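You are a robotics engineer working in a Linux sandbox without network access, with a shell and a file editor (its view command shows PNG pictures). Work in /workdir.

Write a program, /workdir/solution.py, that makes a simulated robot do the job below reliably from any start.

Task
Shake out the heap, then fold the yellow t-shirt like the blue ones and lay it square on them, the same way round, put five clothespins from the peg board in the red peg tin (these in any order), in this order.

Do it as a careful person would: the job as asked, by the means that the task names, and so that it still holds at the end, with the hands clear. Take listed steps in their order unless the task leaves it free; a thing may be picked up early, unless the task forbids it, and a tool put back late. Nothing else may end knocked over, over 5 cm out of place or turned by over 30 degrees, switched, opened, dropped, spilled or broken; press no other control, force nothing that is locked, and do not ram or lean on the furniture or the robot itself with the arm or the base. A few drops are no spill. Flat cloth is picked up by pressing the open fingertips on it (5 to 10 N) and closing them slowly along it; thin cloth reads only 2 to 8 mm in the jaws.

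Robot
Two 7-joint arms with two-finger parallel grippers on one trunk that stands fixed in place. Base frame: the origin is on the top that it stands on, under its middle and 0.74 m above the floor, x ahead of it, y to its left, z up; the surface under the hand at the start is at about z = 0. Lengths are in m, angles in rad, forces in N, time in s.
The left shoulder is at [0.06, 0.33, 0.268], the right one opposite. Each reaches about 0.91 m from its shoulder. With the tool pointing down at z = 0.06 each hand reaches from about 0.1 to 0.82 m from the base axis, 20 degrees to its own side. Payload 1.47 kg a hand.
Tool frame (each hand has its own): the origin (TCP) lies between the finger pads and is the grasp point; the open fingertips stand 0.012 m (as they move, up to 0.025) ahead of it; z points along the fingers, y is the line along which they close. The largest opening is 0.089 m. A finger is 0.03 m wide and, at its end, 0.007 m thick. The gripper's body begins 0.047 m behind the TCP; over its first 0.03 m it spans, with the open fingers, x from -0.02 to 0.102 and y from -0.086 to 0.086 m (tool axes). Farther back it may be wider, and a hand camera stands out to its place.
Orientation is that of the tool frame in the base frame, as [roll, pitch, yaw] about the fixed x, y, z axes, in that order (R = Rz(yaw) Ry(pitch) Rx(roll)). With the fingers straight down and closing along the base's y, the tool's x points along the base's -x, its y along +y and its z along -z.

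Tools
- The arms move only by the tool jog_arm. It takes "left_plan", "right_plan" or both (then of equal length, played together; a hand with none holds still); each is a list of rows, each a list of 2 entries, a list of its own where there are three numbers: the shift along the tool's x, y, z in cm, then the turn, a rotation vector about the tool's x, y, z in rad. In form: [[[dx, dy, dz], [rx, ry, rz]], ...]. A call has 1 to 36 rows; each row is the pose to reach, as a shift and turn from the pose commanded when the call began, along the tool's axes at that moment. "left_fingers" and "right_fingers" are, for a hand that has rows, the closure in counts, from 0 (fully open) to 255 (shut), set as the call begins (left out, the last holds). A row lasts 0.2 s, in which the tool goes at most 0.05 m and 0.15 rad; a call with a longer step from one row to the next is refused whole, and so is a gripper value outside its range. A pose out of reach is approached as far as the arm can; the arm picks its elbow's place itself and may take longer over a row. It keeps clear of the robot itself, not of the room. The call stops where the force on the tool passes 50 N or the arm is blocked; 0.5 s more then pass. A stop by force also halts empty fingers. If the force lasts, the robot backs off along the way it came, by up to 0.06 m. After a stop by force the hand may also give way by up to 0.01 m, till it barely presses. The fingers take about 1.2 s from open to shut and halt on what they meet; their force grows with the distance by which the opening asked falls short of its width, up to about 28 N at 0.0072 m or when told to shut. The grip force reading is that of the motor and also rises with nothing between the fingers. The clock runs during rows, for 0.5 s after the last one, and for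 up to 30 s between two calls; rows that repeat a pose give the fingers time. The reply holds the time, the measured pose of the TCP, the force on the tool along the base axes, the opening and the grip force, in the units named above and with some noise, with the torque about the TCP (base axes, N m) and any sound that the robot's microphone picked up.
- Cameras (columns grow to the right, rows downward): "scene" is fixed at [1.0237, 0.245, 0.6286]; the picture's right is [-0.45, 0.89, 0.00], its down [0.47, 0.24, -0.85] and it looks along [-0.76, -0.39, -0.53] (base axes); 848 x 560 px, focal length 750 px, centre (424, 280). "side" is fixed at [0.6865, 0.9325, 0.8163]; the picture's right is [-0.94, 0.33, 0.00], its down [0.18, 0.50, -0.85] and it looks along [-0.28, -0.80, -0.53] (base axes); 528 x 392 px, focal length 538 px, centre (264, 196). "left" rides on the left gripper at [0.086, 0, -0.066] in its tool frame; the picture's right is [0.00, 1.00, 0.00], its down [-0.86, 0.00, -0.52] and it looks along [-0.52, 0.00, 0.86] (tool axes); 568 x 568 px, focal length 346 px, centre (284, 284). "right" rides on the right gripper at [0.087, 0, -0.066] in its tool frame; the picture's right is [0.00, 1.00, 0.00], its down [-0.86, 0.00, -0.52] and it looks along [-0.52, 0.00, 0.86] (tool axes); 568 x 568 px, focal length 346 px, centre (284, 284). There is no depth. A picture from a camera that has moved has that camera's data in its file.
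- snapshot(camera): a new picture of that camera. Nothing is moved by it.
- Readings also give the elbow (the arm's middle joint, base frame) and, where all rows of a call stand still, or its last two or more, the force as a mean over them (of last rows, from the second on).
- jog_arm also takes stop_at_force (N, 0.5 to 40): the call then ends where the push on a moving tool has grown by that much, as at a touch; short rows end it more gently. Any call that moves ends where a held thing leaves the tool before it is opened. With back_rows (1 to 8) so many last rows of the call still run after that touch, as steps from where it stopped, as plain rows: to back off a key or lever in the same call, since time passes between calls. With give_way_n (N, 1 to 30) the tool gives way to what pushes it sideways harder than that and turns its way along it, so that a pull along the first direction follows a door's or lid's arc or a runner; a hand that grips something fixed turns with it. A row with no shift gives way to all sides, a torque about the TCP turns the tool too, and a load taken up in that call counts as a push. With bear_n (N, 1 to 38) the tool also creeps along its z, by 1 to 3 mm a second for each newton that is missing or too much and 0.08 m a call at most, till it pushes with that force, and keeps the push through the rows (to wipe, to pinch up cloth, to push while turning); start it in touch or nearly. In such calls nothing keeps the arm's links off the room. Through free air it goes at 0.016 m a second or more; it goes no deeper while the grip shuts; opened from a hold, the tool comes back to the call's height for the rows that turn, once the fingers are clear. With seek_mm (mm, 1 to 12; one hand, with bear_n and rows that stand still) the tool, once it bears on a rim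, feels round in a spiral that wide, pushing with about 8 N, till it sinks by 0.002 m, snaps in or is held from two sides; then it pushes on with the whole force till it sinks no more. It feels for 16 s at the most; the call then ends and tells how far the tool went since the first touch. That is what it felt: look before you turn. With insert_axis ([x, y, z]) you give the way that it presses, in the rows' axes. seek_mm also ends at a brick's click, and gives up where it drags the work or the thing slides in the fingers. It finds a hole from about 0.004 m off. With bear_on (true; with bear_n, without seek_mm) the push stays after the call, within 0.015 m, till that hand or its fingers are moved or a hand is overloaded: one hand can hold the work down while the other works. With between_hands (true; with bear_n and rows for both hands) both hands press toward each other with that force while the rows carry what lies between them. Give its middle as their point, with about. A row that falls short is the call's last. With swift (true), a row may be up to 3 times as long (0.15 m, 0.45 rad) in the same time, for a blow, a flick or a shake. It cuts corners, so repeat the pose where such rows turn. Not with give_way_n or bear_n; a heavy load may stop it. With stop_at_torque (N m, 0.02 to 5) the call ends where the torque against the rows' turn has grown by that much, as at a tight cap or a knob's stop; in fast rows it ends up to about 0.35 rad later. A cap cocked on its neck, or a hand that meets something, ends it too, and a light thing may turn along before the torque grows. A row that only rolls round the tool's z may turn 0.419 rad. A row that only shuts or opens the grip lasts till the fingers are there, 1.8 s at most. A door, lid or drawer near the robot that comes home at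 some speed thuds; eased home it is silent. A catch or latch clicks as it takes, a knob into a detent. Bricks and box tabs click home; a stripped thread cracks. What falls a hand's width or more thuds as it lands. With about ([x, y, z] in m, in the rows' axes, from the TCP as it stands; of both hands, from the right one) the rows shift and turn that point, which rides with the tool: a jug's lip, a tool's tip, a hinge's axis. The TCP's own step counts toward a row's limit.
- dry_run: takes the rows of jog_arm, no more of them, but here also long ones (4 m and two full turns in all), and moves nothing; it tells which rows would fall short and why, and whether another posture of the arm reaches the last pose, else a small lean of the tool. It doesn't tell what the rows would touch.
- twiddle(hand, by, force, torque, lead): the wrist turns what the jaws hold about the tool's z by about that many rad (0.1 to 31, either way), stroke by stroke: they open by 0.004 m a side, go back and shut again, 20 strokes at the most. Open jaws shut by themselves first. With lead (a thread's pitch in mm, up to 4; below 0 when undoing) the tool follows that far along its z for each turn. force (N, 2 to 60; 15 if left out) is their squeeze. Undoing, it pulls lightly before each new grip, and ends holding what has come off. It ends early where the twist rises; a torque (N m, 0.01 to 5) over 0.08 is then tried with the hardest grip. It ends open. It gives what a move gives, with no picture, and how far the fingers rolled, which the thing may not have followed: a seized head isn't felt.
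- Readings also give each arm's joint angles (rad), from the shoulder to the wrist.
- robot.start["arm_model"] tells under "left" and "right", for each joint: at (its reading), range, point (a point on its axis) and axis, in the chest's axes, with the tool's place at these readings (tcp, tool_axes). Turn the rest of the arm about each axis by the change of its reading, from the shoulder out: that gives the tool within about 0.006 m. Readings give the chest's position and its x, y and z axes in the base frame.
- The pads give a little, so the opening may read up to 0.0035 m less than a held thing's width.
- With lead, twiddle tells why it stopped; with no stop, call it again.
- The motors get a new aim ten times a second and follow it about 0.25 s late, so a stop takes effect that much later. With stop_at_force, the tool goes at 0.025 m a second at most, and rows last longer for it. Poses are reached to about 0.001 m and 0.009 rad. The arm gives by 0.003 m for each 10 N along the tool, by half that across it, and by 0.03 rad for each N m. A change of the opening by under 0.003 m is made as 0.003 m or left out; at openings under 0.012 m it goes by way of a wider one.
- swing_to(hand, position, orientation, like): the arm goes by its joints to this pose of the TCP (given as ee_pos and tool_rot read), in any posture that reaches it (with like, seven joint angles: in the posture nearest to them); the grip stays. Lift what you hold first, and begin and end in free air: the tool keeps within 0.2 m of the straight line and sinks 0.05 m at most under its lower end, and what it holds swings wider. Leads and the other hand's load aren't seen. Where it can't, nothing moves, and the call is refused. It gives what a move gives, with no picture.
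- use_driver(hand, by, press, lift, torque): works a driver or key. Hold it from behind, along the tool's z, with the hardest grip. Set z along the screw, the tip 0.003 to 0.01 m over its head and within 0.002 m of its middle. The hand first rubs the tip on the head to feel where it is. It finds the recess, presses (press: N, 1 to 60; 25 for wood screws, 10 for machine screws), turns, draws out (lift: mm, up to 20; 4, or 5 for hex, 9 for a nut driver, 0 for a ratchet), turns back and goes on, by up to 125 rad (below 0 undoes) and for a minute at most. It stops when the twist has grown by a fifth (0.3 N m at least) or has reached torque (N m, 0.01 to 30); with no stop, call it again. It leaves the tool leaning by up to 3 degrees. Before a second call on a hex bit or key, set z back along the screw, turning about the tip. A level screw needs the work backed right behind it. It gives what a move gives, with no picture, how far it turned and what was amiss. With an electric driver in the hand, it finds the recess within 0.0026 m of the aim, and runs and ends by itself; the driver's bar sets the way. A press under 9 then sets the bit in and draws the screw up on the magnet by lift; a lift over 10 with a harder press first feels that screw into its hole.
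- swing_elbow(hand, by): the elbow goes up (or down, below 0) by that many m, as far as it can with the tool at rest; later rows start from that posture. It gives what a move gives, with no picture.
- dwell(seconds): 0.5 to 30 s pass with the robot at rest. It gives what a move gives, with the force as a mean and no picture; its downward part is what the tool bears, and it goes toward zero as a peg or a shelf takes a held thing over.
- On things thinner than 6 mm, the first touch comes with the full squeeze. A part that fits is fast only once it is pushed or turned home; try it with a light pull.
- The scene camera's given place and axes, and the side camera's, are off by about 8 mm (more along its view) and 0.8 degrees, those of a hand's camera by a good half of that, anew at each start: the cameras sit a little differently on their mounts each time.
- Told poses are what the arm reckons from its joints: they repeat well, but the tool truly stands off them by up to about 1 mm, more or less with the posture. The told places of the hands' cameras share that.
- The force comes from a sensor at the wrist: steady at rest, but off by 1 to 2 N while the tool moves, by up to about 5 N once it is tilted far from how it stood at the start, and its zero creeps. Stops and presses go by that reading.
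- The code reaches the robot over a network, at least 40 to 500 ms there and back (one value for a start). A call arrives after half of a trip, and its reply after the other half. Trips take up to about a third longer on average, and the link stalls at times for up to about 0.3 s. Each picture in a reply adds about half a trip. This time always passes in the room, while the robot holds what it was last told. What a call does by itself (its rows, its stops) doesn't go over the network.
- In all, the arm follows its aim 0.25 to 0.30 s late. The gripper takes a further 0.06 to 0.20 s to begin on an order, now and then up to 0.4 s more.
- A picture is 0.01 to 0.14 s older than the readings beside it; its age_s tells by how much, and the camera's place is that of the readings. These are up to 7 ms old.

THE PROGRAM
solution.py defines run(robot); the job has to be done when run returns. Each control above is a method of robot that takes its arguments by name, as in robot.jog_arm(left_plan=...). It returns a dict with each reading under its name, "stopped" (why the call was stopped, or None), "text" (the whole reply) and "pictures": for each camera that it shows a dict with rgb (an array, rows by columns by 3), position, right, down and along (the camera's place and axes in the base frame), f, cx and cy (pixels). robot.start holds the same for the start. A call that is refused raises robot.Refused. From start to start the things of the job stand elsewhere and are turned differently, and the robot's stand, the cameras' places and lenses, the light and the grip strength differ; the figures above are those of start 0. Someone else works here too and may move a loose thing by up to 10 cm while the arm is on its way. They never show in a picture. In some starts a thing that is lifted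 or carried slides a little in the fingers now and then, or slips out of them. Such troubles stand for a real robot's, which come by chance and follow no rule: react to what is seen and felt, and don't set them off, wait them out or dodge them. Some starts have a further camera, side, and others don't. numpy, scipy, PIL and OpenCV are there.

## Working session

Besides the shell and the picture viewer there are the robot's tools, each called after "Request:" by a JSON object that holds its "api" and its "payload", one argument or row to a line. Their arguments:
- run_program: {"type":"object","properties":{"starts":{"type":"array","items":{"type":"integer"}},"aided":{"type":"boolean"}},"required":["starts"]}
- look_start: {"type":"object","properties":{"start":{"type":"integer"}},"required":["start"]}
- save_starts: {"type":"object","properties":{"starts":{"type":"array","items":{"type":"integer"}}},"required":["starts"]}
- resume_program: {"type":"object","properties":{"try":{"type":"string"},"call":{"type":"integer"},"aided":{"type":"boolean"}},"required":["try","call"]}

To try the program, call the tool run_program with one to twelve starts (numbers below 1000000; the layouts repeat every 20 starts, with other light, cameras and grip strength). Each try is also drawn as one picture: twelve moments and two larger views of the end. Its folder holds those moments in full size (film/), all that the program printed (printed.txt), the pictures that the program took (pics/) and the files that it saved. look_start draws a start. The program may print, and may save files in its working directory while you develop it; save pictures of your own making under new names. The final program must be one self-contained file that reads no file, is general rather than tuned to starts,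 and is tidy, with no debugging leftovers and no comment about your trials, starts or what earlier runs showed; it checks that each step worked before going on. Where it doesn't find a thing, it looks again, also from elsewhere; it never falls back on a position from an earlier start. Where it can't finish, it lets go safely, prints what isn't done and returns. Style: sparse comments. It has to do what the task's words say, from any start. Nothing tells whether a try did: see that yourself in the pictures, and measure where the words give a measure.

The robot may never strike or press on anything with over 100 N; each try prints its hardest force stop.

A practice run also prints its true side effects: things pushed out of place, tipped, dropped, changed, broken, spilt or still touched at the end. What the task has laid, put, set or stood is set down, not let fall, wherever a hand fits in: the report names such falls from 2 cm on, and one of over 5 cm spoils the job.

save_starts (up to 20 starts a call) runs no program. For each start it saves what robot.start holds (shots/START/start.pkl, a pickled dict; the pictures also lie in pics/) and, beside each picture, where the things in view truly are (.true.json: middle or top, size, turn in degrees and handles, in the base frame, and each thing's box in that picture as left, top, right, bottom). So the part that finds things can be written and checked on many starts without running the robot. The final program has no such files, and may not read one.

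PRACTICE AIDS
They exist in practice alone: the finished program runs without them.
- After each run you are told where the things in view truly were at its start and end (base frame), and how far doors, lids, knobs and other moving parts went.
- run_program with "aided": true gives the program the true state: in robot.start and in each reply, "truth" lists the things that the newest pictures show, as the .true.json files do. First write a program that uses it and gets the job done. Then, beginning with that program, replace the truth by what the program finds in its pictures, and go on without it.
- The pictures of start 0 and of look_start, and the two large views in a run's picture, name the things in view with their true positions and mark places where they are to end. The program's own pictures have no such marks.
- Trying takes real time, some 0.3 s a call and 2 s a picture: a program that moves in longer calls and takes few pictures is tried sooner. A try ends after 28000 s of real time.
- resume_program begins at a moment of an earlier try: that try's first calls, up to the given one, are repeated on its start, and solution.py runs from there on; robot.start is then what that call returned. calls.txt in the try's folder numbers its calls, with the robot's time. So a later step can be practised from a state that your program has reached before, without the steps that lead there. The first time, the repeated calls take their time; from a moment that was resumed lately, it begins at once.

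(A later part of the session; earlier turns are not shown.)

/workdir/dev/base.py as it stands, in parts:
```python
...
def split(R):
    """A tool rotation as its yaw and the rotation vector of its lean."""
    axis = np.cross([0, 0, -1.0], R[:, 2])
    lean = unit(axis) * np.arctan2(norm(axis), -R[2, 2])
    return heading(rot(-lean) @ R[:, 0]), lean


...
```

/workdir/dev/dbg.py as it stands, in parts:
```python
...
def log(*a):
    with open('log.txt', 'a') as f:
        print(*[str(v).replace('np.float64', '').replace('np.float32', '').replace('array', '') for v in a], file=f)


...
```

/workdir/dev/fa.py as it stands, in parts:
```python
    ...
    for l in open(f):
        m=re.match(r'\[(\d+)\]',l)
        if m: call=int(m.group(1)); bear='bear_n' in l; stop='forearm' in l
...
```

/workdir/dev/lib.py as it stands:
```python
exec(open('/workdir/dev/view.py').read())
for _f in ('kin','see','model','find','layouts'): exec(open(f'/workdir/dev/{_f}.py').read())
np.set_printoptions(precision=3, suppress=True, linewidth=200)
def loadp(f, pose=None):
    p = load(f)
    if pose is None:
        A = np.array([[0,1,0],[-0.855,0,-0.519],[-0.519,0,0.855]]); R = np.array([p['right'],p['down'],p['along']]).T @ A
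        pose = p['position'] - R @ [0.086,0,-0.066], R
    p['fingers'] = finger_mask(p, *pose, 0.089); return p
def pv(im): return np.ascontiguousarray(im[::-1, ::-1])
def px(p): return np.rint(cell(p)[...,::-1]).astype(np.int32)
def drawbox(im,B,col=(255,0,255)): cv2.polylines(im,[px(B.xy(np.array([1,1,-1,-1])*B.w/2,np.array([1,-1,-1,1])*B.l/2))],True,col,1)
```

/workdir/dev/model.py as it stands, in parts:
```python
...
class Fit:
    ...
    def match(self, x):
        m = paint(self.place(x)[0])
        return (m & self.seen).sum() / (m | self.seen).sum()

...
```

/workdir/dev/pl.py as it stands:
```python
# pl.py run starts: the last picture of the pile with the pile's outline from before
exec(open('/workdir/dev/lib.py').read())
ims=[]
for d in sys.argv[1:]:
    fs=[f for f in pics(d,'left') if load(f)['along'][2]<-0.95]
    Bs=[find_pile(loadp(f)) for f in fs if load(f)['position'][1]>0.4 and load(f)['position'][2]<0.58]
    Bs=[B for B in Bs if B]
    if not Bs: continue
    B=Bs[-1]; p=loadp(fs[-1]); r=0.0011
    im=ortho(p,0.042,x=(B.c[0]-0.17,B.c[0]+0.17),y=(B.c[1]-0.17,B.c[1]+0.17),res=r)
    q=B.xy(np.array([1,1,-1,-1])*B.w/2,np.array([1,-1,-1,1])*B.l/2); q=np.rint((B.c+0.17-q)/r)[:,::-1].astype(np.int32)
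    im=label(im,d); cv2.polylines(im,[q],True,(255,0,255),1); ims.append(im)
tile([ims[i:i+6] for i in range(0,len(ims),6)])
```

Request:
{"api": "run_program", "payload": {
  "starts": [111,112,113,114,115,116]
}}

```text
start 111: the program ran to its end; ended at 998 s after 517 calls; force stops 0; side effects: none; picture: runs/029_start111/film.png
truly, at the start (base frame, m): yellow t-shirt middle [0.531, 0.143, 0.032], its own corners (two of the hem, then the upper outer ends) [[0.535, 0.064, 0.001], [0.527, 0.136, 0.001], [0.629, 0.192, 0.001], [0.454, 0.088, 0.001]], the middle of its top edge [0.554, 0.227, 0.006], 20% lying open; clothespin middle [0.635, -0.252, 0.016], turned 2.0 degrees; peg tin top [0.321, -0.113, 0.004], turned 105.0 degrees; clothespin middle [0.636, -0.204, 0.016], turned -172.0 degrees; clothespin middle [0.617, -0.064, 0.016], turned -170.0 degrees; clothespin middle [0.628, -0.111, 0.016], turned -177.0 degrees; clothespin middle [0.627, -0.158, 0.016], turned 7.0 degrees; washing tub middle [0.355, -0.315, 0.035], turned 0.0 degrees; red peg tin middle [0.321, -0.113, 0.025], turned 105.0 degrees; peg board middle [0.629, -0.158, 0.004], turned -174.0 degrees
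truly, at the end (base frame, m): yellow t-shirt middle [0.509, 0.514, 0.053], its own corners (two of the hem, then the upper outer ends) [[0.434, 0.48, 0.05], [0.448, 0.556, 0.05], [0.467, 0.536, 0.046], [0.495, 0.446, 0.051]], the middle of its top edge [0.396, 0.524, 0.043], 30% lying open; clothespin middle [0.342, -0.1, 0.012], turned -74.0 degrees; peg tin top [0.321, -0.113, 0.004], turned 105.0 degrees; clothespin middle [0.304, -0.116, 0.012], turned -75.0 degrees; clothespin middle [0.326, -0.109, 0.012], turned 104.0 degrees; clothespin middle [0.333, -0.102, 0.028], turned -52.0 degrees; clothespin middle [0.308, -0.118, 0.028], turned 129.0 degrees; washing tub middle [0.355, -0.315, 0.035], turned 0.0 degrees; red peg tin middle [0.321, -0.113, 0.025], turned 105.0 degrees; peg board middle [0.629, -0.158, 0.004], turned -174.0 degrees; folded blue t-shirt middle [0.506, 0.513, 0.031], turned 91.0 degrees; folded blue t-shirt middle [0.507, 0.522, 0.01], turned 88.0 degrees
Done.

start 112: the program ran to its end; ended at 960 s after 536 calls; force stops 0; side effects: none; picture: runs/029_start112/film.png
truly, at the start (base frame, m): yellow t-shirt middle [0.549, 0.137, 0.032], its own corners (two of the hem, then the upper outer ends) [[0.545, 0.216, 0.001], [0.553, 0.144, 0.001], [0.451, 0.088, 0.001], [0.626, 0.192, 0.001]], the middle of its top edge [0.526, 0.052, 0.006], 21% lying open; clothespin middle [0.646, -0.127, 0.016], turned 166.0 degrees; peg tin top [0.348, -0.125, 0.004], turned 94.0 degrees; clothespin middle [0.632, -0.172, 0.016], turned -8.0 degrees; clothespin middle [0.612, -0.312, 0.016], turned -6.0 degrees; clothespin middle [0.613, -0.264, 0.016], turned -13.0 degrees; clothespin middle [0.628, -0.219,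 0.016], turned 171.0 degrees; washing tub middle [0.368, -0.312, 0.035], turned -1.0 degrees; red peg tin middle [0.348, -0.125, 0.025], turned 94.0 degrees; peg board middle [0.626, -0.219, 0.004], turned -10.0 degrees
truly, at the end (base frame, m): yellow t-shirt middle [0.534, 0.498, 0.055], its own corners (two of the hem, then the upper outer ends) [[0.449, 0.472, 0.049], [0.456, 0.534, 0.057], [0.558, 0.579, 0.056], [0.53, 0.426, 0.05]], the middle of its top edge [0.429, 0.476, 0.043], 27% lying open; clothespin middle [0.646, -0.127, 0.016], turned 166.0 degrees; peg tin top [0.348, -0.125, 0.004], turned 94.0 degrees; clothespin middle [0.632, -0.172, 0.016], turned -8.0 degrees; clothespin middle [0.612, -0.312, 0.016], turned -6.0 degrees; clothespin middle [0.613, -0.264, 0.016], turned -13.0 degrees; clothespin middle [0.628, -0.219, 0.016], turned 171.0 degrees; washing tub middle [0.368, -0.312, 0.035], turned -1.0 degrees; red peg tin middle [0.348, -0.125, 0.025], turned 94.0 degrees; peg board middle [0.626, -0.219, 0.004], turned -10.0 degrees; folded blue t-shirt middle [0.521, 0.505, 0.031], turned 91.0 degrees; folded blue t-shirt middle [0.521, 0.514, 0.01], turned 88.0 degrees
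Not done: the yellow shirt is not folded and stacked, and the clothespins are not in the tin (the shirt could not be spread out).

start 113: the program ran to its end; ended at 653 s after 387 calls; force stops 0; side effects: none; picture: runs/029_start113/film.png
truly, at the start (base frame, m): yellow t-shirt middle [0.549, 0.137, 0.032], its own corners (two of the hem, then the upper outer ends) [[0.545, 0.216, 0.001], [0.553, 0.144, 0.001], [0.451, 0.087, 0.001], [0.626, 0.192, 0.001]], the middle of its top edge [0.526, 0.052, 0.006], 21% lying open; clothespin middle [0.66, -0.238, 0.016], turned 4.0 degrees; peg tin top [0.327, -0.104, 0.004], turned 78.0 degrees; clothespin middle [0.672, -0.284, 0.016], turned 11.0 degrees; clothespin middle [0.651, -0.097, 0.016], turned -177.0 degrees; clothespin middle [0.66, -0.191, 0.016], turned -172.0 degrees; clothespin middle [0.651, -0.144, 0.016], turned 9.0 degrees; red peg tin middle [0.327, -0.104, 0.025], turned 78.0 degrees; washing tub middle [0.329, -0.314, 0.035], turned -1.0 degrees; peg board middle [0.658, -0.191, 0.004], turned 7.0 degrees
truly, at the end (base frame, m): yellow t-shirt middle [0.487, 0.489, 0.055], its own corners (two of the hem, then the upper outer ends) [[0.409, 0.506, 0.046], [0.426, 0.525, 0.045], [0.457, 0.451, 0.068], [0.423, 0.541, 0.049]], the middle of its top edge [0.378, 0.522, 0.042], 26% lying open; clothespin middle [0.348, -0.11, 0.012], turned -103.0 degrees; peg tin top [0.327, -0.104, 0.004], turned 78.0 degrees; clothespin middle [0.31, -0.101, 0.012], turned 78.0 degrees; clothespin middle [0.326, -0.104, 0.012], turned -103.0 degrees; clothespin middle [0.349, -0.102, 0.028], turned 101.0 degrees; clothespin middle [0.314, -0.107, 0.028], turned 101.0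 degrees; washing tub middle [0.329, -0.314, 0.035], turned -1.0 degrees; red peg tin middle [0.327, -0.104, 0.025], turned 78.0 degrees; folded blue t-shirt middle [0.488, 0.487, 0.031], turned 80.0 degrees; peg board middle [0.658, -0.191, 0.004], turned 7.0 degrees; folded blue t-shirt middle [0.489, 0.5, 0.01], turned 78.0 degrees
Done.

start 114: the program ran to its end; ended at 882 s after 504 calls; force stops 0; side effects: none; picture: runs/029_start114/film.png
truly, at the start (base frame, m): yellow t-shirt middle [0.531, 0.143, 0.032], its own corners (two of the hem, then the upper outer ends) [[0.535, 0.064, 0.001], [0.527, 0.136, 0.001], [0.629, 0.192, 0.001], [0.454, 0.088, 0.001]], the middle of its top edge [0.554, 0.227, 0.006], 20% lying open; clothespin middle [0.625, -0.306, 0.016], turned -17.0 degrees; peg tin top [0.378, -0.106, 0.004], turned 114.0 degrees; clothespin middle [0.666, -0.171, 0.016], turned 162.0 degrees; clothespin middle [0.649, -0.215, 0.016], turned -12.0 degrees; clothespin middle [0.62, -0.353, 0.016], turned -10.0 degrees; clothespin middle [0.642, -0.261, 0.016], turned 167.0 degrees; washing tub middle [0.382, -0.317, 0.035], turned -2.0 degrees; red peg tin middle [0.378, -0.106, 0.025], turned 114.0 degrees; peg board middle [0.64, -0.261, 0.004], turned -14.0 degrees
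truly, at the end (base frame, m): yellow t-shirt middle [0.589, 0.496, 0.054], its own corners (two of the hem, then the upper outer ends) [[0.523, 0.433, 0.053], [0.503, 0.512, 0.051], [0.531, 0.498, 0.047], [0.62, 0.505, 0.052]], the middle of its top edge [0.486, 0.432, 0.043], 31% lying open; clothespin middle [0.625, -0.306, 0.016], turned -17.0 degrees; peg tin top [0.378, -0.106, 0.004], turned 114.0 degrees; clothespin middle [0.666, -0.171, 0.016], turned 162.0 degrees; clothespin middle [0.649, -0.215, 0.016], turned -12.0 degrees; clothespin middle [0.62, -0.353, 0.016], turned -10.0 degrees; clothespin middle [0.642, -0.261, 0.016], turned 167.0 degrees; washing tub middle [0.382, -0.317, 0.035], turned -2.0 degrees; red peg tin middle [0.378, -0.106, 0.025], turned 114.0 degrees; peg board middle [0.64, -0.261, 0.004], turned -14.0 degrees; folded blue t-shirt middle [0.574, 0.49, 0.031], turned 116.0 degrees; folded blue t-shirt middle [0.572, 0.5, 0.01], turned 113.0 degrees
Not done: the yellow shirt is not folded and stacked, and the clothespins are not in the tin (the shirt could not be spread out).

start 115: the program ran to its end; ended at 462 s after 269 calls; force stops 0; side effects: none; picture: runs/029_start115/film.png
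truly, at the start (base frame, m): yellow t-shirt middle [0.553, 0.14, 0.035], its own corners (two of the hem, then the upper outer ends) [[0.597, 0.133, 0.001], [0.547, 0.113, 0.002], [0.437, 0.13, 0.001], [0.593, 0.198, 0.001]], the middle of its top edge [0.523, 0.14, 0.057], 18% lying open; clothespin middle [0.601, -0.187, 0.016], turned -179.0 degrees; peg tin top [0.332, -0.13, 0.004], turned 85.0 degrees; clothespin middle [0.59, -0.375, 0.016], turned -7.0 degrees; clothespin middle [0.597, -0.281, 0.016], turned -2.0 degrees; clothespin middle [0.605, -0.234, 0.016], turned 174.0 degrees; clothespin middle [0.599, -0.328, 0.016], turned 179.0 degrees; washing tub middle [0.346, -0.319, 0.035], turned -4.0 degrees; red peg tin middle [0.332, -0.13, 0.025], turned 85.0 degrees; peg board middle [0.599, -0.281, 0.004], turned 177.0 degrees
truly, at the end (base frame, m): yellow t-shirt middle [0.52, 0.561, 0.055], its own corners (two of the hem, then the upper outer ends) [[0.483, 0.507, 0.05], [0.436, 0.583, 0.059], [0.48, 0.599, 0.05], [0.546, 0.481, 0.061]], the middle of its top edge [0.413, 0.509, 0.043], 30% lying open; clothespin middle [0.353, -0.131, 0.012], turned -95.0 degrees; peg tin top [0.332, -0.13, 0.004], turned 85.0 degrees; clothespin middle [0.312, -0.127, 0.012], turned -95.0 degrees; clothespin middle [0.33, -0.129, 0.012], turned 85.0 degrees; clothespin middle [0.346, -0.126, 0.028], turned -71.0 degrees; clothespin middle [0.319, -0.137, 0.028], turned 108.0 degrees; washing tub middle [0.346, -0.319, 0.035], turned -4.0 degrees; peg board middle [0.599, -0.281, 0.004], turned 177.0 degrees; red peg tin middle [0.332, -0.13, 0.025], turned 85.0 degrees; folded blue t-shirt middle [0.5, 0.558, 0.031], turned 114.0 degrees; folded blue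 t-shirt middle [0.497, 0.566, 0.01], turned 111.0 degrees
Done.

start 116: the program ran to its end; ended at 941 s after 498 calls; force stops 0; side effects: none; picture: runs/029_start116/film.png
truly, at the start (base frame, m): yellow t-shirt middle [0.553, 0.14, 0.035], its own corners (two of the hem, then the upper outer ends) [[0.597, 0.133, 0.001], [0.547, 0.113, 0.002], [0.437, 0.13, 0.001], [0.593, 0.198, 0.001]], the middle of its top edge [0.523, 0.14, 0.057], 18% lying open; clothespin middle [0.618, -0.062, 0.016], turned -169.0 degrees; peg tin top [0.373, -0.117, 0.004], turned 109.0 degrees; clothespin middle [0.624, -0.109, 0.016], turned 17.0 degrees; clothespin middle [0.646, -0.201, 0.016], turned 12.0 degrees; clothespin middle [0.665, -0.245, 0.016], turned 19.0 degrees; clothespin middle [0.64, -0.154, 0.016], turned -164.0 degrees; washing tub middle [0.384, -0.315, 0.035], turned 0.0 degrees; red peg tin middle [0.373, -0.117, 0.025], turned 109.0 degrees; peg board middle [0.638, -0.154, 0.004], turned 15.0 degrees
truly, at the end (base frame, m): yellow t-shirt middle [0.315, 0.272, 0.015], its own corners (two of the hem, then the upper outer ends) [[0.241, 0.303, 0.019], [0.297, 0.373, 0.014], [0.347, 0.255, 0.005], [0.266, 0.162, 0.008]], the middle of its top edge [0.208, 0.334, 0.002], 31% lying open; clothespin middle [0.618, -0.062, 0.016], turned -169.0 degrees; peg tin top [0.373, -0.117, 0.004], turned 109.0 degrees; clothespin middle [0.624, -0.109, 0.016], turned 17.0 degrees; clothespin middle [0.646, -0.201, 0.016], turned 12.0 degrees; clothespin middle [0.665, -0.245, 0.016], turned 19.0 degrees; clothespin middle [0.64, -0.154, 0.016], turned -164.0 degrees; washing tub middle [0.384, -0.315, 0.035], turned 0.0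 degrees; red peg tin middle [0.373, -0.117, 0.025], turned 109.0 degrees; peg board middle [0.638, -0.154, 0.004], turned 15.0 degrees; folded blue t-shirt middle [0.528, 0.504, 0.031], turned 68.0 degrees; folded blue t-shirt middle [0.534, 0.506, 0.01], turned 65.0 degrees
Not done: the yellow shirt is not folded and stacked, and the clothespins are not in the tin (the folded shirt has not the size of the blue ones).
```

```bash
cd /workdir/dev && cat > sh.sh <<'EOF'
#!/bin/bash
# sh.sh run starts...: one line of states, then packets
r=$1; shift
for s in "$@"; do echo "== $s"; python3 - /workdir/runs/${r}_start$s/log.txt <<'PY'
import re,sys
n=0; out=''
for l in open(sys.argv[1]):
    m=re.match(r'\[(\d+)\]',l)
    if m: n=m.group(1); continue
    if l.startswith('STATE'):
        w=l.split(); out+=' %s:%s%s%s%s'%(n,w[1][:5],'/F' if w[3]=='True' else '','/h' if 'hem ((' in l else '','/up' if 'up True' in l else '')
    elif l.startswith('ready'): out+='(l%s)'%l.split()[4][2:]
    elif l.startswith(('packet','RESULT','redo','MISHAP','REFUSED','FOLD')):
        if out: print(out[:600]); out=''
        l=re.sub(r'packet \[.*?\] \S+','packet',l.strip()).replace('the folded shirt ','')
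        print(n,l[:150].replace('0.0','.0').replace(' 0.',' .'))
if out: print(out[:600])
PY
done
EOF
chmod +x sh.sh; ./sh.sh 029 111 112 113 114 115 116; python3 pl.py 029_start11{1,2,3,4,5}
```

```text
== 111
 13:None 24:tip/up 40:ends/h 56:cross/h 71:hem/F/h(l427) 82:stret/F/h(l417)
82 FOLD 0
130 packet size .2 .215 outer .203 .225 fill .936 out .007 motif .0042 [.005 .044] creases .078
130 redo is not smooth
 133:None/up 144:tip 155:tip/up 173:ends 189:sleev/h 204:hem/F/h(l434) 215:stret/F/h(l403)
215 FOLD .001
264 packet size .19 .213 outer .197 .229 fill .92 out .014 motif .0035 [.003 .04 ] creases .071
264 redo is not square
 267:None/up 279:tip 290:tip/up 307:ends/up 323:sleev/h 338:cross/h 353:hem/F/h(l419) 364:stret/F/h(l413)
364 FOLD .003
412 packet size .193 .215 outer .2 .232 fill .942 out .012 motif .0041 [.002 .038] creases .076
424 packet size .194 .215 outer .202 .23 fill .949 out .012 motif .0041 [.003 .037] creases .088
436 packet size .197 .217 outer .204 .224 fill .951 out .005 motif .0041 [-.008  .044] creases .078
436 RESULT off [ .002 -.005] turn -1.0 edges [ .008 -.009  .005  .004] blue .0 is not smooth
== 112
 13:None 24:tip/up 42:ends/up 57:sleev/h 72:cross/h 87:hem/F/h(l429) 99:stret/F/h(l409)
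99 FOLD 0
147 packet size .193 .211 outer .2 .225 fill .942 out .01 motif .0039 [.016 .037] creases .061
159 packet size .194 .211 outer .198 .226 fill .945 out .012 motif .0038 [.015 .036] creases .073
171 packet size .19 .209 outer .197 .222 fill .949 out .009 motif .0039 [.007 .047] creases .051
171 RESULT off [.006 .005] turn 7.0 edges [ .012 -.004  .002 -.003] blue .012 has not the size of the blue ones
171 redo does not lie square on the pile
 174:None/up
179 MISHAP stopped in row 1 (left hand): the held thing left the tool; the commanded pose is now the measured one
 183:None/up
188 MISHAP the pinch caught no cloth
 192:None/up
197 MISHAP stopped in row 1 (left hand): the held thing left the tool; the commanded pose is now the measured one
 201:None/up
206 MISHAP stopped in row 1 (left hand): the held thing left the tool; the commanded pose is now the measured one
 210:None/up
215 MISHAP stopped in row 1 (left hand): the held thing left the tool; the commanded pose is now the measured one
 219:None/up
224 MISHAP the pinch caught no cloth
 228:None/up
233 MISHAP stopped in row 1 (left hand): the held thing left the tool; the commanded pose is now the measured one
 237:None/up
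242 MISHAP the pinch caught no cloth
 246:None/up
251 MISHAP the pinch caught no cloth
 255:None/up
260 MISHAP the pinch caught no cloth
 264:None/up
269 MISHAP stopped in row 1 (left hand): the held thing left the tool; the commanded pose is now the measured one
 273:None/up
278 MISHAP the pinch caught no cloth
 282:None/up
287 MISHAP stopped in row 1 (left hand): the held thing left the tool; the commanded pose is now the measured one
 291:None/up
296 MISHAP the pinch caught no cloth
 300:None/up
305 MISHAP the pinch caught no cloth
 309:None/up
314 MISHAP the pinch caught no cloth
 318:None/up
323 MISHAP stopped in row 1 (left hand): the held thing left the tool; the commanded pose is now the measured one
 327:None/up
332 MISHAP the pinch caught no cloth
 336:None/up
341 MISHAP stopped in row 1 (left hand): the held thing left the tool; the commanded pose is now the measured one
 345:None/up
350 MISHAP stopped in row 1 (left hand): the held thing left the tool; the commanded pose is now the measured one
352 redo the shirt could not be spread out
 355:None/up
360 MISHAP stopped in row 1 (left hand): the held thing left the tool; the commanded pose is now the measured one
 364:None/up
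369 MISHAP stopped in row 1 (left hand): the held thing left the tool; the commanded pose is now the measured one
 373:None/up
378 MISHAP stopped in row 1 (left hand): the held thing left the tool; the commanded pose is now the measured one
 382:None/up
387 MISHAP the pinch caught no cloth
 391:None/up
396 MISHAP the pinch caught no cloth
 400:None/up
405 MISHAP the pinch caught no cloth
 409:None/up
414 MISHAP stopped in row 1 (left hand): the held thing left the tool; the commanded pose is now the measured one
 418:None/up
423 MISHAP the pinch caught no cloth
 427:None/up
432 MISHAP stopped in row 1 (left hand): the held thing left the tool; the commanded pose is now the measured one
 436:None/up
441 MISHAP the pinch caught no cloth
 445:None/up
450 MISHAP the pinch caught no cloth
 454:None/up
459 MISHAP the pinch caught no cloth
 463:None/up
468 MISHAP stopped in row 1 (left hand): the held thing left the tool; the commanded pose is now the measured one
 472:None/up
477 MISHAP stopped in row 1 (left hand): the held thing left the tool; the commanded pose is now the measured one
 481:None/up
486 MISHAP stopped in row 1 (left hand): the held thing left the tool; the commanded pose is now the measured one
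 490:None/up
495 MISHAP the pinch caught no cloth
 499:None/up
504 MISHAP the pinch caught no cloth
 508:None/up
513 MISHAP stopped in row 1 (left hand): the held thing left the tool; the commanded pose is now the measured one
 517:None/up
522 MISHAP stopped in row 1 (left hand): the held thing left the tool; the commanded pose is now the measured one
 526:None/up
531 MISHAP the pinch caught no cloth
533 redo the shirt could not be spread out
== 113
 11:None 22:tip/up 38:ends/up 55:sleev/h 70:cross/h 84:hem/F/h(l438) 95:stret/F/h(l43)
95 FOLD 0
143 packet size .196 .204 outer .2 .211 fill .953 out .006 motif .0034 [-.001  .051] creases .049
143 redo has not the size of the blue ones
 146:None/up 157:tip/up 168:tip 179:tip/up 194:ends/F/h/up 208:hem/F/h(l438) 223:hem/F/h(l428)
223 FOLD .001
266 MISHAP the pinch caught no cloth
284 packet size .178 .221 outer .188 .234 fill .949 out .007 motif .0043 [.001 .043] creases .039
295 packet size .18 .219 outer .19 .234 fill .946 out .008 motif .0043 [.001 .041] creases .041
308 packet size .176 .22 outer .184 .231 fill .95 out .006 motif .0042 [-.006  .051] creases .032
308 RESULT off [-.002 -.009] turn -2.0 edges [-.007 -.01  -.002  .008] blue .0 None
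== 114
 13:None 24:tip/up 41:ends/h 56:cross/h 70:hem/F/h(l431) 82:stret/F/h(l419)
82 FOLD 0
132 packet size .194 .218 outer .203 .228 fill .941 out .008 motif .004 [.007 .038] creases .079
132 redo is not smooth
 135:None/up 146:tip 157:tip/up 174:ends 190:sleev/h 206:hem/F/h(l441) 217:stret/F/h(l398) 232:hem/F/h(l437) 243:stret/F/h(l403)
243 FOLD .001
293 packet size .203 .219 outer .208 .236 fill .935 out .011 motif .0039 [.005 .048] creases .045
306 packet size .207 .219 outer .211 .237 fill .937 out .012 motif .0038 [.006 .049] creases .084
318 packet size .21 .214 outer .216 .228 fill .95 out .01 motif .004 [-.005  .055] creases .061
318 RESULT off [ .004 -0.   ] turn .5 edges [ .016 -.005  .01   .003] blue .0 has not the size of the blue ones
318 redo has not the size of the blue ones
 321:None/up
326 MISHAP the pinch caught no cloth
 332:None/up
337 MISHAP the pinch caught no cloth
 341:None/up
346 MISHAP the pinch caught no cloth
 350:None/up
355 MISHAP the pinch caught no cloth
 359:None/up
364 MISHAP stopped in row 1 (left hand): the held thing left the tool; the commanded pose is now the measured one
 368:None/up
373 MISHAP stopped in row 1 (left hand): the held thing left the tool; the commanded pose is now the measured one
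 377:None/up
382 MISHAP the pinch caught no cloth
 386:None/up
391 MISHAP stopped in row 1 (left hand): the held thing left the tool; the commanded pose is now the measured one
 395:None/up
400 MISHAP the pinch caught no cloth
 404:None/up
409 MISHAP the pinch caught no cloth
 413:None/up
418 MISHAP stopped in row 1 (left hand): the held thing left the tool; the commanded pose is now the measured one
 422:None/up
427 MISHAP stopped in row 1 (left hand): the held thing left the tool; the commanded pose is now the measured one
 431:None/up
436 MISHAP stopped in row 1 (left hand): the held thing left the tool; the commanded pose is now the measured one
 440:None/up
445 MISHAP stopped in row 1 (left hand): the held thing left the tool; the commanded pose is now the measured one
 449:None/up
454 MISHAP stopped in row 1 (left hand): the held thing left the tool; the commanded pose is now the measured one
 458:None/up
463 MISHAP stopped in row 1 (left hand): the held thing left the tool; the commanded pose is now the measured one
 467:None/up
472 MISHAP the pinch caught no cloth
 476:None/up
481 MISHAP stopped in row 1 (left hand): the held thing left the tool; the commanded pose is now the measured one
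 485:None/up
490 MISHAP the pinch caught no cloth
 494:None/up
499 MISHAP the pinch caught no cloth
501 redo the shirt could not be spread out
== 115
 13:None 24:tip/up 35:tip 46:tip/up 62:ends/F/h/up 77:hem/F/h(l435) 92:hem/F/h(l424) 107:hem/F/h(l426) 118:stret/F/h(l401)
118 FOLD 0
166 packet size .194 .221 outer .204 .228 fill .947 out .007 motif .0041 [.003 .034] creases .056
178 packet size .195 .221 outer .205 .229 fill .947 out .007 motif .0039 [.002 .036] creases .062
190 packet size .199 .223 outer .209 .23 fill .945 out .008 motif .004 [-.007  .043] creases .028
190 RESULT off [.006 .007] turn 5.5 edges [ .012  .007  .009 -.007] blue .0 None
== 116
 13:None
17 MISHAP the pinch caught no cloth
 21:None 32:tip 49:ends 60:tip 77:ends/h 93:hem/F/h(l445) 105:stret/F/h(l422)
105 FOLD 0
155 packet size .18 .221 outer .185 .229 fill .94 out .005 motif .004 [.021 .044] creases .041
155 redo does not show its chest in the middle
 158:None/up 169:tip 180:tip 199:ends/up 218:sleev/h 234:cross/h 249:hem/F/h(l437) 260:stret/F/h(l424)
260 FOLD .001
303 MISHAP the pinch caught no cloth
319 packet size .184 .222 outer .191 .239 fill .911 out .014 motif .004 [-.005  .04 ] creases .063
319 redo is not square
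 322:None/up 333:tip 349:ends/up 360:tip 379:ends/h 395:cross/h 409:hem/F/h(l409) 420:stret/F/h(l391) 435:hem/F/h(l41) 447:stret/F/h(l405)
447 FOLD .003
495 packet size .227 .217 outer .242 .232 fill .884 out .013 motif .0037 [-.003  .045] creases .066
495 redo has not the size of the blue ones
```

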